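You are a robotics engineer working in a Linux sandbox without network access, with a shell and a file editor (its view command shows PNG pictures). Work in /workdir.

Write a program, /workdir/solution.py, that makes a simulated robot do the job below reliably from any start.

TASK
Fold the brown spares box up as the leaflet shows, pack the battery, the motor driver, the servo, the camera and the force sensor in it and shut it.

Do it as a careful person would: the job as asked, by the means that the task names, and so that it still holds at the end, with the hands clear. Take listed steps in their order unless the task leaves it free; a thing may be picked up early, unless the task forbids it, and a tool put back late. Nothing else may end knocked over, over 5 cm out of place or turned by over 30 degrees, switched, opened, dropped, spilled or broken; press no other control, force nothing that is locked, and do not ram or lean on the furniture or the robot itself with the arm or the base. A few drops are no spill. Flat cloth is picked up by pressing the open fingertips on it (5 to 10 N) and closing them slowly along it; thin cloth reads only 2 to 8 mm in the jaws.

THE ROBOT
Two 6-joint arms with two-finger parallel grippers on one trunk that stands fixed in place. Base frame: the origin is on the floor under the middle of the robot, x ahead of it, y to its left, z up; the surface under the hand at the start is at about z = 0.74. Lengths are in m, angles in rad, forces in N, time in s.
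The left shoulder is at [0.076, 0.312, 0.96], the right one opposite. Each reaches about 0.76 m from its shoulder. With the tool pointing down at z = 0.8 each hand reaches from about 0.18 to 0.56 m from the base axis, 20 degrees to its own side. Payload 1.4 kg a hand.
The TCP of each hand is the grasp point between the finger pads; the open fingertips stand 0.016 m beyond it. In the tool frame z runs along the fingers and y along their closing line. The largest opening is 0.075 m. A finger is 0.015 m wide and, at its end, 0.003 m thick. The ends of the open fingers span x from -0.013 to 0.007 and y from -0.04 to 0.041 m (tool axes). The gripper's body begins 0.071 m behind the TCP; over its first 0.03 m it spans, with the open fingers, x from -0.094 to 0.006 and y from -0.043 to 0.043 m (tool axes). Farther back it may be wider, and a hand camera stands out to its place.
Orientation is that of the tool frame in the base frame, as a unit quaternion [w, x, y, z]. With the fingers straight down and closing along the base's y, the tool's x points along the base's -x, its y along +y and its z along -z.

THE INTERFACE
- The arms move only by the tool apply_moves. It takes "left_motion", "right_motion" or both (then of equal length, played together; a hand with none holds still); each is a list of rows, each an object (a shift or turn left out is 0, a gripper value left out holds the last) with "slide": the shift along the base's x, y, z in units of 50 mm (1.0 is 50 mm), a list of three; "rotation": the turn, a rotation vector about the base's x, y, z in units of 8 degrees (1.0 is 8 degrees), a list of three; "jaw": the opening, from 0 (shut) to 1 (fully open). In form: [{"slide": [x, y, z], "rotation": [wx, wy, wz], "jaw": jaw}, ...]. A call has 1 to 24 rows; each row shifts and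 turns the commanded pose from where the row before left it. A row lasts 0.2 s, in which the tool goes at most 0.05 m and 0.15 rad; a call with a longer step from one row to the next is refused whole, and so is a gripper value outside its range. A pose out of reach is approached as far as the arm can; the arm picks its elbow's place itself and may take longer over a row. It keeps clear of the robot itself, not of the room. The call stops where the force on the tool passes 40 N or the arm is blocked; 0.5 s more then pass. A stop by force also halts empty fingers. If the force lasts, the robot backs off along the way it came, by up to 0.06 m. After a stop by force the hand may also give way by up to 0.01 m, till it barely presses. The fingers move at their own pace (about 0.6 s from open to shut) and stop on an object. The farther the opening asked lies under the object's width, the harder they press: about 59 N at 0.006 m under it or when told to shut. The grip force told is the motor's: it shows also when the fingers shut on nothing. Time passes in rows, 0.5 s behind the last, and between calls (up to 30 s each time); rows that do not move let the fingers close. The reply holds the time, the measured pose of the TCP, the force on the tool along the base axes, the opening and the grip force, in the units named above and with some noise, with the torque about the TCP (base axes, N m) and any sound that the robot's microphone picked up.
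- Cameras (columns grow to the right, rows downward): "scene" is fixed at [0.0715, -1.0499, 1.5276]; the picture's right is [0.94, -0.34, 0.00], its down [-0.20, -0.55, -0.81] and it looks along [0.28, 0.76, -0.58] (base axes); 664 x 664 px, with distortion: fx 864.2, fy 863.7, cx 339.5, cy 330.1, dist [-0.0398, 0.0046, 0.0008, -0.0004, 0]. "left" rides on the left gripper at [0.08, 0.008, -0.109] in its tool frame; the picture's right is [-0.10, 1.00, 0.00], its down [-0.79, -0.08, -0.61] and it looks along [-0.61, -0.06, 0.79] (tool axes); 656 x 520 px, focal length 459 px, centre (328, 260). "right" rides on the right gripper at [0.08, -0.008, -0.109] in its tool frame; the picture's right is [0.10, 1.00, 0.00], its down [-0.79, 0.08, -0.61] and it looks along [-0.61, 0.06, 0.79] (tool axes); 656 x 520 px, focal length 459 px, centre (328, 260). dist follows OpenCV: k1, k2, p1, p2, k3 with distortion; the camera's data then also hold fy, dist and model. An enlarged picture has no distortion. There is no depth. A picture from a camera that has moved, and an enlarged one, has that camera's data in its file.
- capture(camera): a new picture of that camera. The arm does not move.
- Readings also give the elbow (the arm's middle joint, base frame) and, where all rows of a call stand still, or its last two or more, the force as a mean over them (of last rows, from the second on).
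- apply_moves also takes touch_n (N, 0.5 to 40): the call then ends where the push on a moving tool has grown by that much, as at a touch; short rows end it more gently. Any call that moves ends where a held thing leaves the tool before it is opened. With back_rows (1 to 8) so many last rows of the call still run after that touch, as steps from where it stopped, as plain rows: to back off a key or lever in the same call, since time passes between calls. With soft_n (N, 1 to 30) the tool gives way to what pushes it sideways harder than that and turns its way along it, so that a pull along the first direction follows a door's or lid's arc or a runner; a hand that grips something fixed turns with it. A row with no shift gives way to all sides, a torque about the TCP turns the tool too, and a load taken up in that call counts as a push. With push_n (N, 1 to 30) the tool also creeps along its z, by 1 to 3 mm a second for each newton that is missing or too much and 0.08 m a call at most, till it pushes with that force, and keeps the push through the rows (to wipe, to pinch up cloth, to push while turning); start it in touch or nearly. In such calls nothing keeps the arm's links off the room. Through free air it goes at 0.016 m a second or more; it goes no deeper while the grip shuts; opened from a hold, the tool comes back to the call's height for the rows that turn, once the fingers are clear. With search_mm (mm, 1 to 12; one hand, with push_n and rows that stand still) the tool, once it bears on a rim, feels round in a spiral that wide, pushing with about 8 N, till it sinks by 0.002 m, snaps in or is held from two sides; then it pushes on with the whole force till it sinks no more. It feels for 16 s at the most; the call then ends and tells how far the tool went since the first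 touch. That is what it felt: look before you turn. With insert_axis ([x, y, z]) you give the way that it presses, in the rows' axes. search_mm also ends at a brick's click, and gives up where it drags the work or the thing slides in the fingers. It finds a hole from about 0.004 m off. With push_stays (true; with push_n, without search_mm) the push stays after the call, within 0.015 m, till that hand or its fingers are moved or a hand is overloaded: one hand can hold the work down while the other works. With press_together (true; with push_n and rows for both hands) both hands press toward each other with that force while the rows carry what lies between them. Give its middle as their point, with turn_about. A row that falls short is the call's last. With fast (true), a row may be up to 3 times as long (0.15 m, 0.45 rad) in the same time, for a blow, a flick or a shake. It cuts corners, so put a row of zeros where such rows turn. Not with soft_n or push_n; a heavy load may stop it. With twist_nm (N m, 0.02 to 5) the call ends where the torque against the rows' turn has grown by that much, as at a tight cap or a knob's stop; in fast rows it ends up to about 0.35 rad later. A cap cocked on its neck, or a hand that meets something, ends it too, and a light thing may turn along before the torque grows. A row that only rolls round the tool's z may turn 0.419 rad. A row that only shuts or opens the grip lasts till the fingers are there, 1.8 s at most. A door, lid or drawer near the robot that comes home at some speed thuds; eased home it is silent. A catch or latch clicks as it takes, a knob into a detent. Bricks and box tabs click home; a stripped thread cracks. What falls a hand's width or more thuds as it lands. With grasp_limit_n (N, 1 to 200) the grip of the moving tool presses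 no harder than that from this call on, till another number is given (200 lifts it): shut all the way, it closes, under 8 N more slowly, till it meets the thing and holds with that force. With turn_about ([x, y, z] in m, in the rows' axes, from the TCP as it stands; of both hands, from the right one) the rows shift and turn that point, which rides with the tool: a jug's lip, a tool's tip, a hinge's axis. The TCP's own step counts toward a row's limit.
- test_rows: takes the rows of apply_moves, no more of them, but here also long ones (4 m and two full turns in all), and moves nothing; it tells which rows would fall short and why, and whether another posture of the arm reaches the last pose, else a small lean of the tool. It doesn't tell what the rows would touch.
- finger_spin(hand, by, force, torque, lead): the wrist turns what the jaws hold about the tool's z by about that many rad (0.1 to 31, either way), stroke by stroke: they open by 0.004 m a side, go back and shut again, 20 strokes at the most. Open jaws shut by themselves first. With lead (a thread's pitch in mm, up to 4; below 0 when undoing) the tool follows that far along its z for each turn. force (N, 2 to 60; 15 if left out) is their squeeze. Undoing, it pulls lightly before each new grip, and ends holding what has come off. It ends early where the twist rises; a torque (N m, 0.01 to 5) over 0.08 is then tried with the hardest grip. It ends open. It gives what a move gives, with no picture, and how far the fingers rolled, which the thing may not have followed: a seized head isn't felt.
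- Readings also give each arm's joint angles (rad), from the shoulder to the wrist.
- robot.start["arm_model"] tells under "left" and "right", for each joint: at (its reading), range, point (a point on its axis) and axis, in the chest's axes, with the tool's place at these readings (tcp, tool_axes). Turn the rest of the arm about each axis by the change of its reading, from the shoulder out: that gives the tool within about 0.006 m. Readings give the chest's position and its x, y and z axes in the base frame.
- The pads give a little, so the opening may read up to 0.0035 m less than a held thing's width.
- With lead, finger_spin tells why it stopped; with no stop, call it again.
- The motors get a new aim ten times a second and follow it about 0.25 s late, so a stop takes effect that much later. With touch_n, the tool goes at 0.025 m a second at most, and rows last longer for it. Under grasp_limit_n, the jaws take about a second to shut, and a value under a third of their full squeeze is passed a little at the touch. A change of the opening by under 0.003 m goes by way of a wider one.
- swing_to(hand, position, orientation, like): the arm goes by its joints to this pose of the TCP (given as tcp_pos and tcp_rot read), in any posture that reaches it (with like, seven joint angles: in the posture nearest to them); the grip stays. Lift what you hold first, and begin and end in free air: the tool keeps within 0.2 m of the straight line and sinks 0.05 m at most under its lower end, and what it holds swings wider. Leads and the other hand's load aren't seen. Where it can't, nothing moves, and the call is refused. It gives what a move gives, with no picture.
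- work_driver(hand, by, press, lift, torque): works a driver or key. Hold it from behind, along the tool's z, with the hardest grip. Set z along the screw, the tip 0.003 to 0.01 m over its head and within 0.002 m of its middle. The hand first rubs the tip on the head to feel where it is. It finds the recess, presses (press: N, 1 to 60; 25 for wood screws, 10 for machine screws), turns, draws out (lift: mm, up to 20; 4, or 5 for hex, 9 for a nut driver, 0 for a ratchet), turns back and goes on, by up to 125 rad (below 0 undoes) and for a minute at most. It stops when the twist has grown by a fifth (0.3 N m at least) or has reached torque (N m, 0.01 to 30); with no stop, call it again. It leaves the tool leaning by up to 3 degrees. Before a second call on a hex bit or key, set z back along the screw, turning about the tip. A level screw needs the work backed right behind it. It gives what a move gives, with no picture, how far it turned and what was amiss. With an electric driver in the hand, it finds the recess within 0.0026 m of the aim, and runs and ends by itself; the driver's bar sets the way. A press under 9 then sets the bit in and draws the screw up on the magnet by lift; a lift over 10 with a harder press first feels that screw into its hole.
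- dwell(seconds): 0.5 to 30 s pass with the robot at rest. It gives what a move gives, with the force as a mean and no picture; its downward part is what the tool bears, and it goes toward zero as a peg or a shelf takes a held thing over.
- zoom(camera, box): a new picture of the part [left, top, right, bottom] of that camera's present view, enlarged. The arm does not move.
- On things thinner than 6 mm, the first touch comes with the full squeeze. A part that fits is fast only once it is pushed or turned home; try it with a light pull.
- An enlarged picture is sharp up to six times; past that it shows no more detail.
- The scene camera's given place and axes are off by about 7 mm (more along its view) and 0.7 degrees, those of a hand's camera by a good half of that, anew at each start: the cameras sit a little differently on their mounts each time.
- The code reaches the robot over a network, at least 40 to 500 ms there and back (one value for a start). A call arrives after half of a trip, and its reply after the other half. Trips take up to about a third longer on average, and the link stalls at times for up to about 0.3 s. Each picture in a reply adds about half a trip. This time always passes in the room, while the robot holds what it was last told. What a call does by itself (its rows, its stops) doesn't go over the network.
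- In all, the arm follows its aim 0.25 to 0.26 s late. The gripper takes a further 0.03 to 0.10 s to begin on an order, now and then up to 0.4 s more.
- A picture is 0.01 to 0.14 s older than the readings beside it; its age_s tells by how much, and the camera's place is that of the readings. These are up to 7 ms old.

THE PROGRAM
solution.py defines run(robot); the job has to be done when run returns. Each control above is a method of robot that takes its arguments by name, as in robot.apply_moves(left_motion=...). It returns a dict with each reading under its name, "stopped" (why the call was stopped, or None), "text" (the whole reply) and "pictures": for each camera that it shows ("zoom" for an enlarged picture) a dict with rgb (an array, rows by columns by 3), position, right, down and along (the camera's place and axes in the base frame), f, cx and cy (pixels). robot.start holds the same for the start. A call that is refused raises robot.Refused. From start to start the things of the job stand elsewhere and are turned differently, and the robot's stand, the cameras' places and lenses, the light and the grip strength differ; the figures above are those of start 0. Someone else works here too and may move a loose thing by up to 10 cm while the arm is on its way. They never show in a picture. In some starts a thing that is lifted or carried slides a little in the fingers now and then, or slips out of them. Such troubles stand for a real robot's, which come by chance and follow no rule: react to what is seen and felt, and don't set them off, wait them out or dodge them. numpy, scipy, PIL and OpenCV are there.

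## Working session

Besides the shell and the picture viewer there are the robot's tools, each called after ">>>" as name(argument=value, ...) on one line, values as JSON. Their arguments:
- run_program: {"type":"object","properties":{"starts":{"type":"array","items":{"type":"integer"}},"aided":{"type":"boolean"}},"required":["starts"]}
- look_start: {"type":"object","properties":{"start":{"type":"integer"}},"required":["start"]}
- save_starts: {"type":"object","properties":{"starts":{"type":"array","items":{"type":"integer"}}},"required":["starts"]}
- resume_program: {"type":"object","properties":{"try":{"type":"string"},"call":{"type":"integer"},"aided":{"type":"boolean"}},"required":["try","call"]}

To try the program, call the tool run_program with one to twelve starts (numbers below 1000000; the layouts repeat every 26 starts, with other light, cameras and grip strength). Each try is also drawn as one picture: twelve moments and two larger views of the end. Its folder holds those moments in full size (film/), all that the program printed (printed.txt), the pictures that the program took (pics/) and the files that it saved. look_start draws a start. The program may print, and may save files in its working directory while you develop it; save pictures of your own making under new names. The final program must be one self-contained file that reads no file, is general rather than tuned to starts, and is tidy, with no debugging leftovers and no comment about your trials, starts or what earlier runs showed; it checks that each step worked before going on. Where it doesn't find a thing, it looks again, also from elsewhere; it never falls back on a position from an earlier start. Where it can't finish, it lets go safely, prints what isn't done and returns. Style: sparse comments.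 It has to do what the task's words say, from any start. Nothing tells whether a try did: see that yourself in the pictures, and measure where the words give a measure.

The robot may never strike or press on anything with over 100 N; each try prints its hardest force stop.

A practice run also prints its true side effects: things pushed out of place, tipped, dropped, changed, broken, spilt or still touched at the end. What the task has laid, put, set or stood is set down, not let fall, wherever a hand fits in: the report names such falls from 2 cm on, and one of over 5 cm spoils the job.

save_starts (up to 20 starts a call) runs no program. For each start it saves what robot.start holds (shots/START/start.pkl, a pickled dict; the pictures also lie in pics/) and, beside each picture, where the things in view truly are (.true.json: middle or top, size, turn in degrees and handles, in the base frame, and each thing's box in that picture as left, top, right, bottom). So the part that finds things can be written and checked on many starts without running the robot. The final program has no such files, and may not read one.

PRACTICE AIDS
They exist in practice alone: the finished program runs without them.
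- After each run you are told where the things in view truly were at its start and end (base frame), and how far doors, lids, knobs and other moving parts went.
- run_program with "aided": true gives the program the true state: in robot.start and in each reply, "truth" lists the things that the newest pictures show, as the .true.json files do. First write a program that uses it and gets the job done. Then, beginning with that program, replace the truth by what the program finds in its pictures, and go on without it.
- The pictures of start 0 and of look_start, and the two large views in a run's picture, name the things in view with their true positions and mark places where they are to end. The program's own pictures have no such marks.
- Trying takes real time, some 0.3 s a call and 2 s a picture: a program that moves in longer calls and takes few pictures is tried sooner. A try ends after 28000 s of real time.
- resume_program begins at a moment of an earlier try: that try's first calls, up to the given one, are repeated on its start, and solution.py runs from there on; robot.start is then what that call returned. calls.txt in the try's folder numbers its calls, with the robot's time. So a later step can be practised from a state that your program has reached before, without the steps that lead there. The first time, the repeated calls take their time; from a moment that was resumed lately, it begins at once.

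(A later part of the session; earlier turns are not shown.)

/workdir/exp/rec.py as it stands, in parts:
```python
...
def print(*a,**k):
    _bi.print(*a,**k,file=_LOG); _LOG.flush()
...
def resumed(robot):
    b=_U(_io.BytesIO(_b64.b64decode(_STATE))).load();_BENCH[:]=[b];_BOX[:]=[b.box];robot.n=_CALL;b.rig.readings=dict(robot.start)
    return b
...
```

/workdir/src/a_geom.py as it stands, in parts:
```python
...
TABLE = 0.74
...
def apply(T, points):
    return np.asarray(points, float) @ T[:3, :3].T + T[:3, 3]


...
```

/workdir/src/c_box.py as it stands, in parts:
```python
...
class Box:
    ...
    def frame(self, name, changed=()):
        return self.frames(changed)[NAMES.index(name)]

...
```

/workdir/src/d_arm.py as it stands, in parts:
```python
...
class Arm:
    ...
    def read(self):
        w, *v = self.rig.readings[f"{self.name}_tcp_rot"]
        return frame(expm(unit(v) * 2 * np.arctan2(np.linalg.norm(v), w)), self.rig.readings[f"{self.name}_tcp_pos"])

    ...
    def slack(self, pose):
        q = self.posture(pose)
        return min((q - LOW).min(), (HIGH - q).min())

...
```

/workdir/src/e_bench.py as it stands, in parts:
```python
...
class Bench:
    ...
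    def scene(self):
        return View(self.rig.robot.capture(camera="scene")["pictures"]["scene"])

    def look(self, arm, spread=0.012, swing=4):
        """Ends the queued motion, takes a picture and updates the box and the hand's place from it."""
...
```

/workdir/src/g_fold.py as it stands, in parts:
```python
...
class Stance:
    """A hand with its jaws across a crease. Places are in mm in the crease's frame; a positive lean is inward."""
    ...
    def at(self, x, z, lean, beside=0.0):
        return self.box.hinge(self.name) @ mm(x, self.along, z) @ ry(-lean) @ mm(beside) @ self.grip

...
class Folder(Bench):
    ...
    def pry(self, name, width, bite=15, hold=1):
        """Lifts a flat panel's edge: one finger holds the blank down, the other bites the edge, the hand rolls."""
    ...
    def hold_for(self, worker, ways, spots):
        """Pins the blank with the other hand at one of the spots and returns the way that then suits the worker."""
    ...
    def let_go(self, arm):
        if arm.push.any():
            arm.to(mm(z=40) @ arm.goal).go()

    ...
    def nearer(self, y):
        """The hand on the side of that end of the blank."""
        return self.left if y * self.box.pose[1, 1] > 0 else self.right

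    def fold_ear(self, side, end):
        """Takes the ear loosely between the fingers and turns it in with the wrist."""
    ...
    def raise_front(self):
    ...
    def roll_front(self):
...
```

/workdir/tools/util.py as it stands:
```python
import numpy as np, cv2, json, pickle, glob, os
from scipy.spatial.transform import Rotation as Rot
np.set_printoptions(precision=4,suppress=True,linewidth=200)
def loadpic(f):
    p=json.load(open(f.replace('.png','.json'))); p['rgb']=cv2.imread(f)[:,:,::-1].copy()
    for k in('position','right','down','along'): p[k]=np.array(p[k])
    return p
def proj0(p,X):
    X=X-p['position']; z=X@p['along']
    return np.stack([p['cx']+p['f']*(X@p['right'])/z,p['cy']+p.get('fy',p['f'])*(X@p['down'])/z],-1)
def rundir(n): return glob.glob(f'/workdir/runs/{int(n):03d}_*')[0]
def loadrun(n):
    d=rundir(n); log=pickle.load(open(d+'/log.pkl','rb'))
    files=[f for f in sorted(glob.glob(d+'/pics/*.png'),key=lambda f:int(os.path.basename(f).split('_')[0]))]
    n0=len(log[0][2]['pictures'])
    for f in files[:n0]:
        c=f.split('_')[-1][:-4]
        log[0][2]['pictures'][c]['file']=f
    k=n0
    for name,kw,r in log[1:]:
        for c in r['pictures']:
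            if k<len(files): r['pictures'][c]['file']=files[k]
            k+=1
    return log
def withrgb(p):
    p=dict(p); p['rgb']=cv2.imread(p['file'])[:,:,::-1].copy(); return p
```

```bash
cd /workdir && cat src/g_fold.py; cat exp/f1.py exp/f2.py exp/rec.py
```

```text
# Folding.

class Stance:
    """A hand with its jaws across a crease. Places are in mm in the crease's frame; a positive lean is inward."""

    def __init__(self, box, arm, name, along, flip, sway):
        self.box, self.arm, self.name, self.along = box, arm, name, along
        self.grip = rx(sway) @ rz(flip) @ DOWN
        self.cost = 0.25 * abs(sway) + 0.06 * abs(along)

    def at(self, x, z, lean, beside=0.0):
        return self.box.hinge(self.name) @ mm(x, self.along, z) @ ry(-lean) @ mm(beside) @ self.grip

    def holding(self, angle, radius):
        return self.at(radius * cosd(angle), radius * sind(angle), angle - 90)


class Folder(Bench):
    def possible(self, arm, pose, opening, other=True):
        other = other and self.rig.other(arm).push.any()
        return arm.slack(pose) > 1.5 and self.clearance(arm, pose, opening, other=other) > 0.003

    def stance(self, name, poses, leans, opening, places, sways):
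        """The stance that gets farthest through the leans, and the last lean that it reaches."""
        best = (-np.inf, None, None)
        stances = [Stance(self.box, arm, name, *rest) for arm in self.arms for rest in itertools.product(places, (90, -90), sways)]
        for stance in sorted(stances, key=lambda stance: stance.cost):
            if leans[-1] - stance.cost + 3 < best[0]:
                break
            reached = list(itertools.takewhile(lambda lean: self.possible(stance.arm, poses(stance, lean), opening), leans))
            if reached:
                ease = min(15, *(stance.arm.slack(poses(stance, lean)) for lean in reached)) / 5
                best = max(best, (reached[-1] - stance.cost + ease, stance, reached[-1]), key=lambda entry: entry[0])
        if best[1] is None:
            raise Failed(f"the {name} is out of reach")
        return best[1:]

    def bear(self, arm, newtons):
        """Presses down until the reading shows about that force."""
        arm.press(0.6 * newtons).go()
        for _ in range(3):
            lack = newtons - arm.force[2]
            if abs(lack) < 4:
                break
            arm.press(np.clip(0.7 * lack - arm.push[2], 0.3 * newtons, 1.3 * newtons)).go()

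    def pry(self, name, width, bite=15, hold=1):
        """Lifts a flat panel's edge: one finger holds the blank down, the other bites the edge, the hand rolls."""
        stance, lean = self.stance(name, lambda stance, lean: stance.at(width - 70, 1.5 + 30 * (lean < 0), lean, 36),
                                   range(-2, 39, 4), 75, (0, -25, 25, -50, 50), (0, -8, 8, -16, 16))
        arm = stance.arm
        print('pry', name, arm.name, stance.along, stance.cost, lean)
        self.travel(arm.jaw(75), stance.at(width - 32, 28, -4))
        self.look(arm)
        arm.land(stance.at(width - 32, 0.5, -3.5))
        self.bear(arm, 25)
        arm.jaw(width + 4).step(stance.at(width - 32, 0, -2)).wait(2).go(grasp_limit_n=bite)
        heel, behind = width - 32 - arm.width / 2, arm.width - width
        for roll in np.linspace(0, lean, 7)[1:]:
            span = np.sqrt(width ** 2 - (behind * sind(roll)) ** 2) + behind * cosd(roll)
            arm.step(stance.at(heel, 1 - roll / 9, roll, span / 2)).jaw(width - 10)
        arm.wait(hold).go()
        self.box.expect(name, 15, 6)
        if name == 'wall top':
            self.box.expect(name, 8, 2.4)
            self.box.expect('inner wall', 8, 6)
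        arm.jaw(75, 1).to(stance.at(width - 32, 35, 0)).go(grasp_limit_n=200)
        self.look(arm)

    def bend(self, name, width):
        """Closes the jaws on a raised panel so that it stands between them, and folds it over."""
        start = self.box.angle[name]
        stance, lean = self.stance(name, lambda stance, lean: stance.holding(90 + lean, 30) if lean > 0 else stance.at(width * cosd(start) - 10, 20, -8),
                                   range(0, 36, 5), 40, (0, -25, 25, -50, 50), (0, -10, 10, -20, 20))
        arm = stance.arm
        print('bend', name, arm.name, stance.along, stance.cost, lean)
        x, z = width * cosd(start), width * sind(start)
        depth, room = min(z, 18), 5 if start < 35 else 12
        self.travel(arm.jaw(45), stance.at(x + room, z + 12, -8, -22))
        arm.land(stance.at(x + room - depth * sind(8), z - depth, -8, -22))
        arm.to(stance.at(x - depth * sind(8), z - depth, -8, -8), speed=0.12).jaw(0, 1)
        rising = [stance.at(width * cosd(a) - depth * cosd(a) / sind(a) / 2, width * sind(a) - depth, 0) for a in (45, 60, 75) if a > start]
        radius = width - depth
        arm.to(*rising, stance.holding(90, radius), speed=0.06, push=(0, 0, -3)).go()
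        arm.to(*(stance.holding(90 + lean * s, radius) for s in (0.5, 1)), speed=0.06, push=arm.push).go()
        self.box.expect(name, 55, 10)
        arm.to(stance.holding(90, radius), stance.holding(75, radius), push=arm.push).jaw(75, 1).to(stance.at(10, width + 35, 0))
        self.look(arm)

    def crease(self, name, width, angle, seconds):
        """Pins the blank with one finger and draws the other over the standing panel until it lies nearly flat."""
        heel = 4 - width
        stance, lean = self.stance(name, lambda stance, lean: stance.at(heel, 1.5 + 55 * (lean == 0), lean, 37 - 0.5 * lean),
                                   range(0, 29, 4), 70, (0, -25, 25, -50, 50), (0, -10, 10, -20, 20))
        arm = stance.arm
        print('crease', name, arm.name, stance.along, stance.cost, lean)
        self.travel(arm.jaw(75), stance.at(heel, width + 12, 6, 37.5))
        arm.land(stance.at(heel, 1.5, 6, 37.5))
        self.bear(arm, 22)
        last = -heel * sind(180 - angle) / sind(180 - angle + lean)
        for opening, roll in zip(np.linspace(70, last, 9), np.minimum(np.arange(12, 60, 5), lean)):
            arm.jaw(opening).step(stance.at(heel, 1.5, roll, opening / 2))
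        arm.go()
        self.rig.rest(seconds)
        self.box.expect(name, 0.52 * angle, 10)
        for opening in np.linspace(last, 75, 5)[1:]:
            arm.jaw(opening).step(stance.at(heel, 1.5, lean, opening / 2))
        arm.go()
        arm.to(stance.at(0, width + 35, 0))
        self.look(arm)

    def hold_for(self, worker, ways, spots):
        """Pins the blank with the other hand at one of the spots and returns the way that then suits the worker."""
        holder, swept, holds = self.rig.other(worker), [], []
        for cost, opening, way in ways:
            if all(self.possible(worker, pose, opening, other=False) for pose in way):
                swept.append((cost, np.concatenate([worker.balls(worker.believed(pose), opening) for pose in way]), way))
        for (cost, x, y), yaw, lean in itertools.product(spots, range(0, 360, 30), (0, -15, 15, -30, 30)):
            pose = self.box.pose @ mm(x, y, 3) @ rz(yaw) @ ry(lean) @ DOWN
            if all(self.possible(holder, mm(z=z) @ pose, 75, other=False) for z in (0, 40)):
                if apart(holder.balls(pose, 75), as_balls(self.standing(), 0)) > 0.008:
                    holds.append((cost + 0.2 * abs(lean), holder.balls(holder.believed(pose), 75), pose))
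        if holder.push.any():
            holds.append((-15, holder.balls(holder.believed(holder.goal), 75), None))
        if not swept or not holds:
            raise Failed("the hands cannot both reach the blank")
        (_, one, way), (_, two, pose) = min(itertools.product(swept, holds), key=lambda pair: (
            pair[0][0] + pair[1][0] + 2000 * max(0, 0.035 - apart(pair[0][1], pair[1][1]))))
        print('hold', len(swept), len(holds), apart(one, two), pose is None)
        if pose is not None:
            self.let_go(holder)
            self.travel(holder.jaw(75), mm(z=40) @ pose).land(pose)
            self.bear(holder, 22)
        return way

    def let_go(self, arm):
        if arm.push.any():
            arm.to(mm(z=40) @ arm.goal).go()

    def standing(self):
        cloud = self.box.cloud()
        return np.r_[cloud[cloud[:, 2] > TABLE + 0.008], [(0, 0, 0)]]

    def nearer(self, y):
        """The hand on the side of that end of the blank."""
        return self.left if y * self.box.pose[1, 1] > 0 else self.right

    def fold_ear(self, side, end):
        """Takes the ear loosely between the fingers and turns it in with the wrist."""
        name, e = f"{side} {end} ear", 1 if end == "back" else -1
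        arm = self.nearer(e)

        def fork(angle, flip, wall, sway, ahead=0):
            now, ear = (self.box.frame(name, {name: angle, **lean}) @ PANELS[name].hinge for lean in ({}, {f"{side} side": wall}))
            over = rx(-90 if ear[2, 1] > 0 else 90) @ mm(28 if flip == 0 else 36, 0, 4) @ ry(sway) @ rz(flip) @ DOWN
            return frame((ear @ ry(-ahead) @ over)[:3, :3], (now @ over)[:3, 3])

        ways = []
        for ahead, stop, flip, wall, sway in itertools.product((0, 20), (145, 125), (0, 180), (82, 90), (0, -12, 12)):
            way = [fork(0, flip, wall, sway, ahead)] + [fork(angle, flip, wall, sway) for angle in np.linspace(28, stop, 5)]
            ways.append((0.5 * (ahead + 145 - stop) + abs(wall - 82) + 0.3 * abs(sway), 15, [mm(z=30) @ way[0], *way]))
        self.let_go(arm)
        hover, low, *turning = self.hold_for(arm, ways, [(0.05 * y, x, -e * y) for x in (-35, 0, 35) for y in (30, 115, 160)])
        self.travel(arm.jaw(34), hover).to(low, speed=0.12).jaw(5, 1).to(*turning).wait(6).go()
        arm.to(*turning[-2:1:-1]).jaw(20).to(self.within_reach(arm, mm(z=50) @ turning[2])).jaw(75, 1)
        self.box.expect(name, 65, 10)
        self.look(arm)

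    def raise_front(self):
        box = self.box
        arm = self.nearer(-1)
        stance = Stance(box, arm, "front wall", 0, 90, 0)
        x, _, z = apply(inv(box.hinge("front wall")) @ box.frame("inner wall"), (0, -0.1875, 0)) * 1000
        depth, start = min(z, 18), atand(z, x - 51)
        self.travel(arm.jaw(45), stance.at(x + 5, z + 12, -8, -22))
        arm.land(stance.at(x + 5 - depth * sind(8), z - depth, -8, -22))
        arm.to(stance.at(x - depth * sind(8), z - depth, -8, -8), speed=0.12).jaw(0, 1).go()
        for s in np.linspace(0, 1, 6)[1:]:
            roll = start + (10 - start) * s
            total = 88 * s + roll
            x, z = 48 * cosd(88 * s) + 7 * cosd(total - roll / 2) + 46 * cosd(total), 48 * sind(88 * s) + 7 * sind(total - roll / 2) + 46 * sind(total)
            lean = max(total - 90, -8)
            arm.to(stance.at(x + depth * sind(lean), z - depth * cosd(lean), lean, -depth / np.tan(np.radians(total - lean)) / 2), speed=0.06, push=(0, 0, -3)).go()
        self.rig.rest(3)
        arm.to(stance.at(28, 70, 0)).jaw(75, 1).to(stance.at(28, 125, 0))
        for name, angle in (("front wall", 45), ("wall top", 8), ("inner wall", 8)):
            box.expect(name, angle, 6)
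        self.look(arm)

    def roll_front(self):
        box, arm = self.box, self.nearer(-1)
        stance = Stance(box, arm, "front wall", 0, 90, 0)

        def spot(wall, top, inner):
            T = inv(box.hinge("front wall")) @ box.frame("inner wall", {"front wall": wall, "wall top": top, "inner wall": inner})
            return apply(T, (0, -0.171, -CARD / 2))[::2] * 1000

        now = [box.angle[name] for name in ("front wall", "wall top", "inner wall")]
        x, z = spot(*now)
        self.travel(arm.jaw(55), stance.at(x + 25, z + 30, -20, 28)).to(stance.at(x + 20, z - 3, -20, 28)).go()
        for wall, top, inner, lean, opening in ((*now, -20, 55), (70, 20, 20, -20, 55), (82, 32, 32, -20, 55), (88, 45, 45, -20, 55),
                                                (90, 52, 55, -15, 45), (90, 60, 65, -10, 33), (90, 68, 77, -5, 25), (90, 78, 87, 0, 17), (90, 90, 90, 0, 10)):
            x, z = spot(wall, top, inner)
            arm.to(stance.at(x, z, lean, opening / 2), speed=0.06).jaw(opening, 1).go()
            if opening < 50: arm.view()
        arm.jaw(0, 3).go()
        arm.press(8).go()
        arm.press(0).jaw(50, 2).go()
        arm.to(stance.at(0, 110, 0)).jaw(75, 1)
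        for name in ("front wall", "wall top", "inner wall", "left front ear", "right front ear", "left side", "right side"):
            box.expect(name, 89, 3)
        self.look(arm)


def drag(b,arm,goal):
    for _ in range(3):
        d=(goal[:2,3]-b.box.pose[:2,3])
        if np.linalg.norm(d)<0.012: break
        P=frame((rz(-60)@DOWN)[:3,:3],apply(b.box.pose,(-0.03,0.05,0.003)))
        b.travel(arm.jaw(75),mm(z=40)@P).land(P).press(6).go()
        d=d+0.02*unit(d)
        arm.to(shift(*d)@P,speed=0.08,push=arm.push).go()
        b.box.pose=shift(*(arm.pose-P)[:2,3])@b.box.pose
        arm.to(arm.pose).to(mm(z=90)@arm.goal);b.look(arm,0.03,6)
def run(robot):
    b=resumed(robot)
    drag(b,b.right,on_table(0.37,0.0))
    b.pry('right side',48)
    b.scoop('right side',48)
def run(robot):
    b=resumed(robot)
    b.right.sent=b.right.read();b.right.goal=b.right.pose;b.look(b.right)
    for s in('right','left'): b.fold_ear(s,'front')
    b.raise_front()
    b.roll_front()


import pickle as _pk, builtins as _bi, traceback as _tb
np.set_printoptions(precision=2,suppress=True,linewidth=200)
_LOG=open('log.txt','w')
def print(*a,**k):
    _bi.print(*a,**k,file=_LOG); _LOG.flush()
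def _f(v): return ','.join(f'{x:.0f}' for x in v)
def _tn(n): return n[17:].replace('lid wing','wing').replace('lid flap','flap')
def _ab(n): return n if ' ' not in n else ''.join(w[0] for w in n.split())
class Rec:
    def __init__(s,robot):
        s._r=robot; s.start=robot.start; s.Refused=robot.Refused; s.log=[]; s.n=0; s.ang={}; s.shown={}; s.box=None; s._add('start',{},robot.start)
    def _add(s,name,kw,r):
        d={k:v for k,v in r.items() if k!='pictures'}
        d['pictures']={c:{k:v for k,v in p.items() if k!='rgb'} for c,p in r.get('pictures',{}).items()}
        s.log.append((name,kw,d)); s.reply=r
        s.fresh=[_tn(t['name']) for t in r.get('truth',[])]
        for t in r.get('truth',[]):
            if 'now' in t and t['name'].startswith('brown'): s.ang[_tn(t['name'])]=t['now']
            if t['name']=='brown spares box': s.box=t
        if name in('apply_moves','dwell'):
            ex=[l for l in r['text'].split('\n') if not l.startswith(('left_','right_','chest','t:','left joints','right joints','stops so far'))]
            if ex: print('   !!',s.n,ex)
    def news(s):
        o=[f"box {_f(np.r_[np.array(s.box['centre'][:2])*1e3,s.box['yaw']])}"+(f"/tilt{s.box['tilt']}" if s.box['tilt'] else '')] if s.box else []
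        for k,v in s.ang.items():
            if abs(v-s.shown.get(k,0))>0.9: s.shown[k]=v;o.append(f'{_ab(k)}={v:.0f}')
        return ' '.join(o)
    def __getattr__(s,name):
        f=getattr(s._r,name)
        def g(**kw):
            r=f(**kw); s.n+=1; s._add(name,kw,r); return r
        return g
_play=Rig.play
def _p(s,**k):
    arms=[a for a in s.arms if a.rows]
    try: _play(s,**k)
    finally:
        B=inv(_BOX[0].pose) if _BOX else np.eye(4)
        print(f"#{s.robot.n} t{s.readings['t']:.0f}",*[f"{a.name[0]} {_f((B@a.goal)[:3,3]*1e3)} d {_f((B@a.pose-B@a.goal)[:3,3]*1e3)} F {_f(B[:3,:3]@a.force)} w{a.width:.1f}"+(f' LIM{a.slack(a.goal):.0f}' if a.slack(a.goal)<0 else '') for a in arms],'|',s.robot.news())
        if _BENCH:
            f=_io.BytesIO();_P(f).dump(_BENCH[0]);_STATES[s.robot.n]=f.getvalue()
Rig.play=_p
import io as _io, base64 as _b64
_STATES={};_BENCH=[]
class _P(_pk.Pickler):
    def persistent_id(s,o):
        if isinstance(o,Rec): return 'robot'
        if isinstance(o,type) and globals().get(o.__name__) is o and o.__module__==Rig.__module__: return o.__name__
class _U(_pk.Unpickler):
    def persistent_load(s,k): return _ROB[0] if k=='robot' else globals()[k]
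_binit=Bench.__init__
def _bi2(s,r): _binit(s,r);_BENCH[:]=[s]
Bench.__init__=_bi2
def resumed(robot):
    b=_U(_io.BytesIO(_b64.b64decode(_STATE))).load();_BENCH[:]=[b];_BOX[:]=[b.box];robot.n=_CALL;b.rig.readings=dict(robot.start)
    return b
_FITS=[];_BOX=[];_ROB=[]
_fit=Box.fit
def _ft(s,view,*a,**k):
    un=[n for n in NAMES if s.doubt[n]>2.5]; p0=view.pose
    pre=(s.pose,dict(s.angle),dict(s.doubt))
    due,found=_fit(s,view,*a,**k);_BOX[:]=[s];R=_ROB[0]
    if len(a)<3:
        _FITS.append(dict(n=R.n,i=len(R.log)-1,pre=pre,cam0=p0,args=a,post=(s.pose,dict(s.angle),dict(s.doubt)),cam=view.pose,free=np.packbits(view.free),truth=dict(R.ang),fresh=R.fresh,box=R.box))
    if len(a)<3: print(f"  #{R.n} fit {found.sum():.0f}/{due.sum():.0f} box {_f(s.pose[:2,3]*1e3)},{heading(s.pose):.1f} cam {_f(gap(p0,view.pose)*1e3)}",*[f"{_ab(n)}={s.angle[n]:.0f}~{s.doubt[n]:.0f}"+(f"({R.ang[n]:.0f})" if n in R.fresh else '') for n in NAMES[1:] if n in un or n in R.fresh and abs(s.angle[n]-R.ang[n])>4])
    return due,found
Box.fit=_ft
_run=run
def run(robot):
    R=Rec(robot);_ROB[:]=[R]
    try: _run(R)
    except Exception:
        print(_tb.format_exc())
    finally: _pk.dump(R.log,open('log.pkl','wb'));_pk.dump(_STATES,open('states.pkl','wb'));_pk.dump(_FITS,open('fits.pkl','wb'))
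```

View /workdir/start0/pics/000_scene.png

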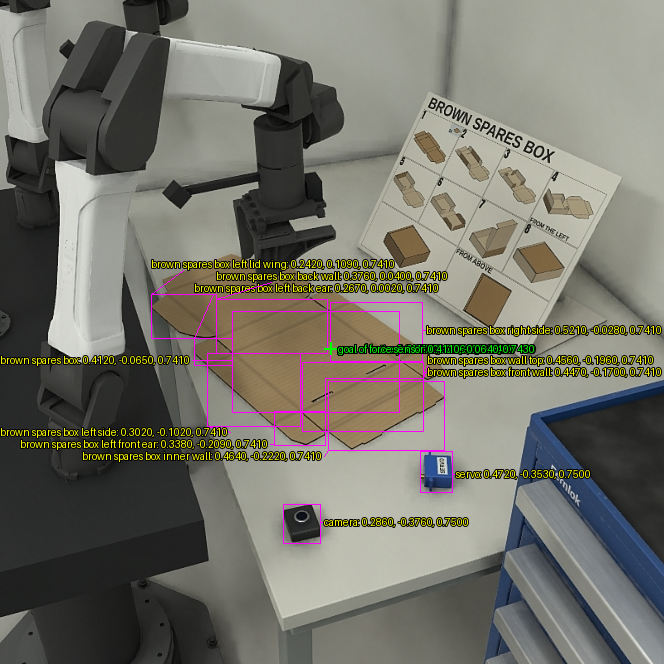

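```bash
cd /workdir && ls runs | tail -20; ls v; ./lg 034; cat tools/dev.py tools/fits.py
```

```text
020_start7
021_start7
022_start7
023_start7
024_start7
025_start1
025_start3
025_start5
025_start7
026_start7
027_start7
028_start7
029_start7
030_start7
031_start7
032_start7
033_start7
034_start7
035_start7
036_start7
a.png
b.png
rect0.png
#70 t154 | box 369,-1,2 ls=80 rs=76 rbe=-1
  #71 fit 115/123 box 374,6,4.1 cam 0,-0,-2,9,-0,-0 ls=76~1(80)
   score [0.81 0.09]
pry wall top right 0 0.0 38
#72 t158 l -47,368,200 d 0,2,3 F 5,-0,0 w74.5 | box 369,-1,2
#73 t161 r 0,-155,30 d -1,-4,-2 F -4,-2,1 w74.9 | box 369,-1,2
  #74 fit 70/81 box 371,6,4.1 cam -0,0,-0,0,-2,0
  #74 fit 70/81 box 371,6,4.1 cam -0,0,-0,0,-2,0
  #74 fit 70/81 box 371,6,4.1 cam -0,0,0,1,-1,-0 rs=75~3(76) ls=76~10(80)
   score [0.69 0.13]
#75 t164 r -0,-155,2 d -0,-4,-1 F 2,2,24 w74.9 | box 369,-1,2
#76 t165 r -0,-155,2 d -2,-2,-2 F 4,-2,24 w64.1 | box 368,-4,2
#78 t172 r -0,-149,23 d 1,0,-6 F 3,2,13 w43.9 | box 368,-1,2 wt=10
#79 t175 r 0,-155,37 d -1,-1,-1 F 4,2,-2 w75.3 | box 368,4,2
#79 t175 | box 368,4,2
  #80 fit 66/83 box 370,10,3.9 cam 0,-0,1,3,4,-0 iw=2~2(0)
  #80 fit 66/83 box 370,10,3.9 cam 0,-0,1,3,4,-0 iw=2~2(0)
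  #80 fit 66/83 box 370,10,3.9 cam 0,-0,0,2,5,-0 wt=3~5(10) iw=7~5(0) rs=75~3(76) ls=76~10(80)
   score [0.64 0.11]
hold 20 198 0.045546197296594274 False
#82 t183 r -35,-115,3 d -3,-3,0 F -3,-3,26 w74.7 | box 368,4,2
#83 t184 r -35,-115,3 d -3,-2,1 F -5,-5,24 w74.4 | box 368,4,2
#86 t197 l 80,61,32 d -2,2,1 F -4,2,-0 w5.4 | box 368,4,2 rs=81 rbe=135
   !! 87 ['stopped in row 4 (left hand): the held thing left the tool; the commanded pose is now the measured one']
#88 t201 l 69,85,83 d 0,2,-3 F -2,1,-1 w74.8 | box 368,4,2 rs=77 rbe=74
  #89 fit 66/79 box 370,10,4.1 cam -0,-0,-1,3,1,-0 rbe=73~1(74)
   score [0.79 0.  ]
hold 8 199 0.05520915561558488 False
#90 t204 r -35,-115,43 d 2,4,7 F 1,0,-2 w75.0 | box 368,4,2
#92 t210 r 0,-115,3 d 1,3,0 F -2,-1,7 w75.0 | box 368,4,2 wt=2 iw=-1
#93 t212 r 0,-115,3 d 1,4,-1 F -1,-2,20 w75.0 | box 368,4,2 wt=1
#95 t222 l -80,61,32 d -1,1,1 F 1,-1,0 w5.1 | box 367,4,2 ls=77 lbe=140
#96 t227 l -69,81,83 d 0,-1,0 F -1,2,1 w74.7 | box 367,4,2 lbe=76
  #97 fit 178/209 box 373,10,4.4 cam 0,0,-2,1,-5,-0 lbe=75~1(76)
   score [0.83 0.  ]
#98 t229 r -4,-115,43 d 1,5,5 F 0,0,-2 w75.0 | box 367,4,2 wt=7 iw=0
hold 12 213 0.03532836740039328 False
#99 t234 l 0,115,3 d -2,2,-2 F -0,1,14 w74.6 | box 370,3,2 rbe=60
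#100 t235 l 0,115,3 d -3,2,-3 F -1,2,22 w74.6 | box 370,3,2
#103 t248 r 80,-61,32 d 0,3,8 F -3,-2,-0 w5.1 | box 370,3,2 rbe=59 rfe=139
#104 t252 r 69,-85,83 d 2,5,4 F 1,1,-1 w74.7 | box 370,3,2 rs=75 rfe=75
  #105 fit 82/97 box 376,10,3.7 cam -0,0,-1,-3,-1,0 rfe=72~1(75) rbe=73~1(58)
   score [0.79 0.02]
hold 14 215 0.04907599843852546 True
#107 t263 r -74,-68,33 d 2,5,7 F -0,-2,-0 w4.1 | box 370,3,2 ls=64 lfe=-1
#108 t267 r -69,-87,83 d 2,5,5 F 1,0,-2 w74.5 | box 370,3,2
  #109 fit 111/236 box 375,8,3.8 cam 0,0,-2,-8,1,-0 rbe=72~1(58) ls=74~1(64) lfe=65~10(-1)
  #109 fit 111/236 box 374,8,3.8 cam 0,0,-2,-8,1,-0 rbe=72~1(58) ls=74~1(64) lfe=65~10(-1)
  #109 fit 157/223 box 364,10,3.5 cam 0,0,-4,-1,15,0 wt=10~6(7) iw=-8~7(0) rs=72~1 rfe=73~1 rbe=71~1(58) ls=79~10(64) lfe=65~10(-1) lbe=75~10(76)
   score [0.66 0.03]
#110 t273 r 0,-179,3 d 2,4,8 F -2,1,0 w0.3 | box 370,3,2
#111 t275 r 0,-177,37 d 1,3,3 F -0,1,-2 w0.3 | box 370,3,2
#112 t276 r 0,-158,67 d 3,3,2 F -0,-1,-3 w0.3 | box 370,3,2
#113 t277 r 0,-130,87 d 3,5,3 F -2,-1,-1 w0.3 | box 370,3,2
#114 t279 r 0,-96,96 d 3,5,4 F -5,-4,0 w0.3 | box 370,3,2
   !! 115 ['right hand out of reach, approached as far as the arm can: row 3 (row 3: joint 4 at its end (1 is at the shoulder); short by 0.005 m and 0.052 rad)']
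#115 t280 r 2,-71,97 d 0,0,0 F -6,-5,0 w0.3 | box 370,3,2
Traceback (most recent call last):
  File "solution.py", line 1136, in run
    try: _run(R)
         ~~~~^^^
  File "solution.py", line 1063, in run
    b.raise_front()
    ~~~~~~~~~~~~~^^
  File "solution.py", line 1050, in raise_front
    arm.to(stance.at(x + depth * sind(lean), z - depth * cosd(lean), lean, -depth / np.tan(np.radians(total - lean)) / 2), speed=0.06, push=(0, 0, -3)).go()
    ~~~~~~~~~~~~~~~~~~~~~~~~~~~~~~~~~~~~~~~~~~~~~~~~~~~~~~~~~~~~~~~~~~~~~~~~~~~~~~~~~~~~~~~~~~~~~~~~~~~~~~~~~~~~~~~~~~~~~~~~~~~~~~~~~~~~~~~~~~~~~~~~~~~~~~^^
  File "solution.py", line 636, in go
    self.rig.play(**options)
    ~~~~~~~~~~~~~^^^^^^^^^^^
  File "solution.py", line 1101, in _p
    try: _play(s,**k)
         ~~~~~^^^^^^^
  File "solution.py", line 696, in play
    raise Stopped(trouble)
<run_path>.Stopped: an arm fell short

import sys; sys.path.insert(0,'/workdir/tools')
from util import *
exec(''.join(open(f).read() for f in sorted(glob.glob('/workdir/src/[a-z]_*.py'))))
def overlay(box,view,scale=1.0):
    im=cv2.resize(np.clip(view.rgb*np.where(view.free,1.15,0.7)[...,None],0,255).astype(np.uint8)[:,:,::-1],None,fx=scale,fy=scale).copy()
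    o,p,uv,n,band,backed=box.edges(view)
    if len(o):
        c=box.contrast(view,uv,n,band,backed,2).max(1)
        for q,k,b in zip(uv,c,backed): cv2.circle(im,tuple(((q*scale-.5)*8).astype(int)),10,((0,255,0) if not b else (255,200,0)) if k>0.13 else (0,0,255),-1,cv2.LINE_AA,3)
    return im
def grid(ims,cols,f='/workdir/v/a.png'):
    ims=list(ims)
    while len(ims)%cols: ims.append(ims[0]*0)
    cv2.imwrite(f,np.vstack([np.hstack(ims[i:i+cols]) for i in range(0,len(ims),cols)]))
def tname(n): return n[17:].replace('lid wing','wing').replace('lid flap','flap')
def shot(s):
    st=pickle.load(open(f'/workdir/shots/{s}/start.pkl','rb'));T={}
    for f in glob.glob(f'/workdir/shots/{s}/pics/*.true.json'):
        for t in json.load(open(f))['things']: T[t['name']]=t
    return st,T
def readpose(r,h):
    w=list(r[h+'_tcp_rot']);return frame(Rot.from_quat(w[1:]+w[:1]).as_matrix(),r[h+'_tcp_pos'])
def loaddir(d):
    log=pickle.load(open(d+'/log.pkl','rb'))
    files=sorted(glob.glob(d+'/pics/*.png'),key=lambda f:int(os.path.basename(f).split('_')[0]))
    k=len(log[0][2]['pictures'])
    for f in files[:k]: log[0][2]['pictures'][f.split('_')[-1][:-4]]['file']=f
    for name,kw,r in log[1:]:
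        for c in r['pictures']:
            if k<len(files): r['pictures'][c]['file']=files[k]
            k+=1
    return log
class Replay:
    Refused=KeyError
    def __init__(s,d): s.log=loaddir(d);s.i=0;s.start=s.get(0)
    def get(s,i): r=dict(s.log[i][2]);r['pictures']={c:withrgb(p) for c,p in r['pictures'].items()};return r
    def __getattr__(s,n):
        def g(**k):
            s.i+=1
            while s.log[s.i][0]!=n: s.i+=1
            return s.get(s.i)
        return g
# fits.py [runprefix|-] [cols] [scale] [calls...]: overlays of the fits of a run
from dev import *
def fitviews(d):
    log=loaddir(d);out=[]
    for f in pickle.load(open(d+'/fits.pkl','rb')):
        p=list(log[f['i']][2]['pictures'].values())
        if p: f['pic']=p[0];out.append(f)
    return out
def restore(f,key='post'):
    v=View(withrgb(f['pic']));v.pose=f['cam' if key=='post' else 'cam0'];v.free=np.unpackbits(f['free'])[:v.free.size].reshape(v.free.shape)>0
    b=Box(f[key][0]);b.angle,b.doubt=dict(f[key][1]),dict(f[key][2]);return b,v
if __name__=='__main__':
    A=sys.argv[1:]+['-','3','0.7'][len(sys.argv)-1:]
    d=sorted(glob.glob('runs/*' if A[0]=='-' else f'runs/{A[0]}*'))[-1]
    F={f['n']:f for f in fitviews(d)};ims=[]
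    for n,f in F.items():
        if A[3:] and str(n) not in A[3:]: continue
        im=overlay(*restore(f),float(A[2]));cv2.putText(im,str(n),(5,25),0,0.8,(255,0,255),2);ims.append(im)
    grid(ims,int(A[1]))
```

```bash
cd /workdir && python3 - <<'E'
import re
s=open('src/g_fold.py').read()
s=s.replace("self.box, self.arm, self.name, self.along = box, arm, name, along\n","self.box, self.arm, self.name, self.along = box, arm, name, -along * np.sign(flip)\n")
s=s.replace("def pry(self, name, width, bite=15, hold=1):","def pry(self, name, width, bite=15, hold=1, places=(0, -25, 25, -50, 50)):")
s=s.replace("range(-2, 39, 4), 75, (0, -25, 25, -50, 50), (0, -8, 8, -16, 16))","range(-2, 39, 4), 75, places, (0, -8, 8, -16, 16))")
s=s.replace("""        arm = self.nearer(-1)
        stance = Stance(box, arm, "front wall", 0, 90, 0)""","""        arm = self.nearer(-1)
        stance = Stance(box, arm, "front wall", 0, 90, 0)
        print([[round(arm.slack(Stance(box, arm, "front wall", 0, f, w).at(-8, 85, 8))) for w in (-10, 0, 10)] for f in (90, -90)])""")
s=s.replace("roll = start + (10 - start) * s","roll = start + (4 - start) * s")
open('src/g_fold.py','w').write(s)
E
cat > exp/f2.py <<'E'
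def run(robot):
    b=resumed(robot)
    for e in('back','front'):
        for s in('right','left'): b.fold_ear(s,e)
    b.let_go(b.left)
    for i in range(3):
        b.pry('wall top',53,places=(16,))
        z=apply(b.box.frame('inner wall'),(0,-.1875,0))[2]-TABLE;print('edge',z)
        if z>0.014: break
E
./mk f2 030 70
```

```text
(no output)
```

>>> resume_program(try="030_start7", call=70, aided=true)

```text
start 7: the program ran to its end; ended at 287 s after 52 calls; force stops 0; side effects: none; picture: runs/037_start7/film.png
truly, at the start (base frame, m): brown spares box middle [0.429, -0.003, 0.741], turned 4.0 degrees; battery middle [0.605, 0.455, 0.749], turned 95.0 degrees; brown spares box inside top [0.428, -0.001, 0.743], turned 4.0 degrees; motor driver middle [0.534, 0.351, 0.749], turned -92.0 degrees; servo middle [0.293, -0.195, 0.75], turned -96.0 degrees; camera middle [0.519, -0.249, 0.75], turned -110.0 degrees; force sensor middle [0.336, 0.433, 0.749], turned -4.0 degrees; brown spares box left lid wing middle [0.309, 0.209, 0.741], turned to 0.0 degrees (shut 90.0, open 0.0); brown spares box lid middle [0.415, 0.213, 0.741], turned to 0.0 degrees (shut 90.0, open 0.0); brown spares box left back ear middle [0.306, 0.099, 0.741], turned to 0.0 degrees (shut 90.0, open 0.0); brown spares box lid flap middle [0.408, 0.313, 0.741], turned to 0.0 degrees (shut 90.0, open 0.0); brown spares box back wall middle [0.421, 0.107, 0.741], turned to -0.0 degrees (shut 90.0, open 0.0); brown spares box right lid wing middle [0.52, 0.223, 0.741], turned to 0.0 degrees (shut 90.0, open 0.0); brown spares box left side middle [0.313, -0.011, 0.741], turned to 0.0 degrees (shut 90.0, open 0.0); brown spares box right back ear middle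 [0.537, 0.114, 0.741], turned to 0.0 degrees (shut 90.0, open 0.0); top tool chest drawer middle [0.611, -0.7, 0.872], slid to 0.0 (shut 0.0, open 0.375)
truly, at the end (base frame, m): brown spares box middle [0.366, 0.006, 0.742], turned 2.0 degrees; battery middle [0.605, 0.455, 0.749], turned 95.0 degrees; brown spares box inside top [0.366, 0.008, 0.743], turned 2.0 degrees; motor driver middle [0.534, 0.351, 0.749], turned -92.0 degrees; servo middle [0.27, -0.201, 0.75], turned -75.0 degrees; camera middle [0.519, -0.249, 0.75], turned -110.0 degrees; brown spares box inner wall middle [0.372, -0.157, 0.752], turned to -0.8 degrees (shut 90.0, open 0.0); brown spares box wall top middle [0.371, -0.132, 0.743], turned to 20.3 degrees (shut 90.0, open 0.0); brown spares box front wall middle [0.37, -0.105, 0.742], turned to -0.1 degrees (shut 90.0, open 0.0); brown spares box left back ear middle [0.291, 0.093, 0.77], turned to 75.0 degrees (shut 90.0, open 0.0); brown spares box back wall middle [0.361, 0.117, 0.741], turned to 0.0 degrees (shut 90.0, open 0.0); brown spares box left front ear middle [0.3, -0.087, 0.771], turned to 75.5 degrees (shut 90.0, open 0.0); brown spares box lid middle [0.357, 0.222, 0.741], turned to -0.0 degrees (shut 90.0, open 0.0); brown spares box right front ear middle [0.439, -0.084, 0.771], turned to 71.7 degrees (shut 90.0, open 0.0); brown spares box left lid wing middle [0.251, 0.221, 0.742], turned to 0.3 degrees (shut 90.0, open 0.0); brown spares box right back ear middle [0.433, 0.099, 0.771], turned to 75.0 degrees (shut 90.0, open 0.0)
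truly, parts that move: brown spares box left lid wing turns from 90 (shut) to 0 (open) degrees: 0 at the start, 0 to 0.3 on the way, 0.3 at the end; brown spares box lid turns from 90 (shut) to 0 (open) degrees: 0 at the start, 0 to 0.1 on the way, -0 at the end; brown spares box left back ear turns from 90 (shut) to 0 (open) degrees: 0 at the start, -0.9 to 139.8 on the way, 75 at the end; brown spares box lid flap turns from 90 (shut) to 0 (open) degrees: 0 at the start, 0 to 0 on the way, 0 at the end; brown spares box back wall turns from 90 (shut) to 0 (open) degrees: -0 at the start, -0.4 to 0.7 on the way, 0 at the end; brown spares box right lid wing turns from 90 (shut) to 0 (open) degrees: 0 at the start, 0 to 0.1 on the way, 0.1 at the end; brown spares box left side turns from 90 (shut) to 0 (open) degrees: 0 at the start, 0 to 82.8 on the way, 77.8 at the end; brown spares box right back ear turns from 90 (shut) to 0 (open) degrees: 0 at the start, -1 to 140 on the way, 75 at the end
```

```bash
cd /workdir; ./lg | grep -v score
```

```text
hold 20 269 0.04811042722667063 False
#71 t160 l -45,367,200 d 0,2,3 F -2,-0,-1 w74.5 | box 369,-1,2 ls=80 rs=76 rbe=-1
#72 t165 r -35,-115,3 d -1,-1,-3 F 1,-1,17 w74.5 | box 369,-1,2
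#73 t166 r -35,-115,3 d -1,-1,-3 F 0,-3,22 w74.5 | box 369,-1,2
#76 t179 l 80,54,35 d -3,0,1 F -1,-0,0 w5.3 | box 369,-1,2 rbe=140
#77 t183 l 65,85,89 d -1,1,-1 F 1,-2,-0 w75.0 | box 369,-1,2 rs=75 rbe=76
  #78 fit 73/81 box 372,4,4.2 cam 0,-0,-2,1,-1,0 rbe=75~1(76) ls=78~10(80)
hold 8 274 0.05492104831133766 False
#79 t186 r -32,-112,43 d -0,-0,-5 F 1,1,-2 w75.1 | box 369,-1,2
#80 t191 r -0,-115,3 d -0,-0,-4 F 3,1,17 w75.0 | box 369,-1,2
#81 t192 r -0,-115,3 d -0,-0,-4 F 2,1,20 w75.0 | box 369,-1,2
   !! 82 ['stopped in row 20 (left hand): the held thing left the tool; the commanded pose is now the measured one']
#84 t204 l -82,60,33 d 0,0,-0 F -0,3,1 w4.8 | box 367,-1,3 ls=78 lbe=140
#85 t208 l -70,85,85 d 1,-1,1 F 0,-1,0 w74.7 | box 367,-1,3 ls=76 lbe=76
  #86 fit 176/238 box 372,5,4.8 cam 0,-0,-1,6,-3,0 ls=74~1(76) lbe=75~1(76)
#87 t210 r -1,-116,43 d 1,-1,-3 F 1,1,-1 w75.1 | box 367,-1,3
hold 12 214 0.0571665250285587 False
#88 t215 l -35,160,3 d -2,1,-2 F 3,-1,17 w74.7 | box 367,-1,3
#89 t216 l -35,160,3 d -2,1,-2 F 1,2,18 w74.7 | box 367,-1,3
#90 t217 l -35,160,3 d -3,2,-3 F 2,1,24 w74.7 | box 367,-1,3
#93 t230 r 80,-54,35 d 2,-1,-1 F -3,-3,-1 w4.6 | box 367,-1,3/tilt1 rfe=144
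#94 t235 r 65,-85,89 d 2,1,-1 F -2,-0,-1 w74.9 | box 367,-1,3 rfe=78
  #95 fit 80/98 box 374,5,4.5 cam -0,-0,1,-1,0,0 rfe=74~1(78)
hold 16 214 0.05976752353634599 True
#98 t249 r -84,-60,33 d 3,1,-1 F -0,-1,2 w5.0 | box 367,-1,3 ls=82 lfe=141
#99 t254 r -73,-85,87 d 0,-1,-1 F 0,1,-3 w75.1 | box 367,-1,3 ls=78 lfe=76
  #100 fit 137/147 box 373,5,4.4 cam 0,0,-2,-1,-1,0 lfe=65~10(76)
#101 t256 l -37,160,43 d 0,-1,-1 F -1,-0,-2 w74.7 | box 367,-1,3
pry wall top right -16 0.96 38
#102 t258 r -16,-155,30 d 1,-2,-0 F -4,0,1 w75.1 | box 367,-1,3
  #103 fit 58/58 box 370,4,4.6 cam -0,0,0,-3,-0,-0 lfe=76~1(76)
#104 t260 r -16,-155,2 d 1,-2,-1 F 1,2,25 w74.7 | box 367,-1,3
#105 t261 r -16,-155,2 d 0,-1,-1 F 1,-3,23 w66.5 | box 367,-5,3
#106 t263 r -16,-147,18 d -2,3,-2 F 2,4,18 w43.7 | box 367,-6,3 wt=2 iw=-2
#107 t266 r -16,-155,37 d -0,-2,-2 F 3,0,-2 w74.8 | box 368,-4,3
#107 t266 | box 368,-4,3
  #108 fit 58/60 box 370,1,4.7 cam -0,-0,-1,-2,0,0 wt=7~2(2) iw=-7~3(-2)
edge 0.001911926473942227
pry wall top right -16 0.96 38
#109 t268 r -16,-155,30 d 0,-1,-1 F 1,1,-1 w74.8 | box 368,-4,3
  #110 fit 56/58 box 370,1,4.7 cam 0,0,-0,-2,2,-0 wt=6~2(2) iw=-7~2(-2)
#111 t270 r -16,-155,2 d 2,-2,-2 F 0,1,24 w73.9 | box 368,-4,3
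#112 t271 r -16,-155,2 d 1,-0,-1 F 1,-3,23 w66.0 | box 367,-7,3
#113 t273 r -16,-147,18 d 2,-3,1 F 1,3,20 w51.3 | box 367,-3,3 wt=32 iw=10 rfe=76
#114 t276 r -16,-155,37 d -1,-2,-2 F 4,1,-1 w74.7 | box 366,0,3 wt=13 iw=-0 rfe=73
#114 t276 | box 366,0,3
  #115 fit 55/57 box 371,5,4.3 cam -0,-0,0,0,0,0 wt=8~2(13) iw=4~2(-0)
edge 0.012326522211391078
pry wall top right -16 0.96 38
#116 t278 r -16,-155,30 d 1,-1,-0 F 1,1,1 w74.7 | box 366,0,3
  #117 fit 56/58 box 368,6,4.2 cam -0,-0,-0,-0,2,0 wt=8~1(13) iw=4~2(-0)
#118 t280 r -16,-155,2 d 0,-3,-2 F 2,2,23 w74.6 | box 366,0,3
#119 t282 r -16,-155,2 d -1,-1,-2 F 0,-2,25 w64.1 | box 366,-3,3
#120 t284 r -16,-148,17 d 1,-3,0 F 4,4,19 w47.9 | box 366,1,3 wt=44 iw=12
#121 t287 r -16,-155,37 d -1,-0,-1 F 4,2,-1 w74.8 | box 366,6,2 wt=20 iw=-1 rfe=72
#121 t287 | box 366,6,2
  #122 fit 55/57 box 369,12,4.1 cam -0,-0,-0,2,1,-0 wt=9~2(20) iw=11~3(-1)
edge 0.018612267082317002
```

```bash
cd /workdir && cat > exp/f2.py <<'E'
def run(robot):
    b=resumed(robot)
    b.look(b.right)
    st=Stance(b.box,b.right,'front wall',0,90,0)
    b.hold_for(b.right,[(0,55,[st.at(0,80,0),st.at(-30,50,0)])],[(0,x,160) for x in(-35,0,35)])
    b.raise_front()
    b.scene()
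    b.roll_front()
    b.scene()
E
./mk f2 037 121
```

```text
(no output)
```

>>> resume_program(try="037_start7", call=121, aided=true)

```text
start 7: the program ran to its end; ended at 338 s after 27 calls; force stops 1, the hardest at 41 N; side effects: spares front is still touched; spares inner is still touched; spares back is still touched; spares lid is still touched; picture: runs/038_start7/film.png
truly, at the start (base frame, m): brown spares box middle [0.429, -0.003, 0.741], turned 4.0 degrees; battery middle [0.605, 0.455, 0.749], turned 95.0 degrees; brown spares box inside top [0.428, -0.001, 0.743], turned 4.0 degrees; motor driver middle [0.534, 0.351, 0.749], turned -92.0 degrees; servo middle [0.293, -0.195, 0.75], turned -96.0 degrees; camera middle [0.519, -0.249, 0.75], turned -110.0 degrees; force sensor middle [0.336, 0.433, 0.749], turned -4.0 degrees; brown spares box left lid wing middle [0.309, 0.209, 0.741], turned to 0.0 degrees (shut 90.0, open 0.0); brown spares box lid middle [0.415, 0.213, 0.741], turned to 0.0 degrees (shut 90.0, open 0.0); brown spares box left back ear middle [0.306, 0.099, 0.741], turned to 0.0 degrees (shut 90.0, open 0.0); brown spares box lid flap middle [0.408, 0.313, 0.741], turned to 0.0 degrees (shut 90.0, open 0.0); brown spares box back wall middle [0.421, 0.107, 0.741], turned to -0.0 degrees (shut 90.0, open 0.0); brown spares box right lid wing middle [0.52, 0.223, 0.741], turned to 0.0 degrees (shut 90.0, open 0.0); brown spares box left side middle [0.313, -0.011, 0.741], turned to 0.0 degrees (shut 90.0, open 0.0); brown spares box right back ear middle [0.537, 0.114, 0.741], turned to 0.0 degrees (shut 90.0, open 0.0); top tool chest drawer middle [0.611, -0.7, 0.872], slid to 0.0 (shut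 0.0, open 0.375)
truly, at the end (base frame, m): brown spares box middle [0.364, 0.006, 0.741], turned 2.0 degrees; battery middle [0.605, 0.455, 0.749], turned 95.0 degrees; brown spares box inside top [0.364, 0.008, 0.743], turned 2.0 degrees; motor driver middle [0.534, 0.351, 0.749], turned -92.0 degrees; servo middle [0.27, -0.201, 0.75], turned -75.0 degrees; camera middle [0.519, -0.249, 0.75], turned -110.0 degrees; brown spares box wall top middle [0.368, -0.081, 0.792], turned to 33.8 degrees (shut 90.0, open 0.0); brown spares box inner wall middle [0.367, -0.058, 0.784], turned to 87.0 degrees (shut 90.0, open 0.0); brown spares box front wall middle [0.368, -0.081, 0.766], turned to 86.9 degrees (shut 90.0, open 0.0); brown spares box back wall middle [0.36, 0.117, 0.741], turned to -0.0 degrees (shut 90.0, open 0.0); brown spares box lid middle [0.356, 0.223, 0.741], turned to 0.0 degrees (shut 90.0, open 0.0); brown spares box left front ear middle [0.302, -0.08, 0.769], turned to 89.1 degrees (shut 90.0, open 0.0); brown spares box left back ear middle [0.293, 0.094, 0.768], turned to 75.0 degrees (shut 90.0, open 0.0); brown spares box left lid wing middle [0.251, 0.222, 0.742], turned to 0.3 degrees (shut 90.0, open 0.0); brown spares box right back ear middle [0.429, 0.099, 0.768], turned to 74.9 degrees (shut 90.0, open 0.0); brown spares box right side middle [0.459, 0.01, 0.766], turned to 83.3 degrees (shut 90.0, open 0.0)
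truly, parts that move: brown spares box left lid wing turns from 90 (shut) to 0 (open) degrees: 0 at the start, 0 to 0.3 on the way, 0.3 at the end; brown spares box lid turns from 90 (shut) to 0 (open) degrees: 0 at the start, 0 to 0.1 on the way, 0 at the end; brown spares box left back ear turns from 90 (shut) to 0 (open) degrees: 0 at the start, -0.9 to 139.8 on the way, 75 at the end; brown spares box lid flap turns from 90 (shut) to 0 (open) degrees: 0 at the start, 0 to 0 on the way, 0 at the end; brown spares box back wall turns from 90 (shut) to 0 (open) degrees: -0 at the start, -0.4 to 5.7 on the way, -0 at the end; brown spares box right lid wing turns from 90 (shut) to 0 (open) degrees: 0 at the start, 0 to 0.1 on the way, 0.1 at the end; brown spares box left side turns from 90 (shut) to 0 (open) degrees: 0 at the start, 0 to 82.8 on the way, 77.8 at the end; brown spares box right back ear turns from 90 (shut) to 0 (open) degrees: 0 at the start, -1 to 140 on the way, 74.9 at the end
```

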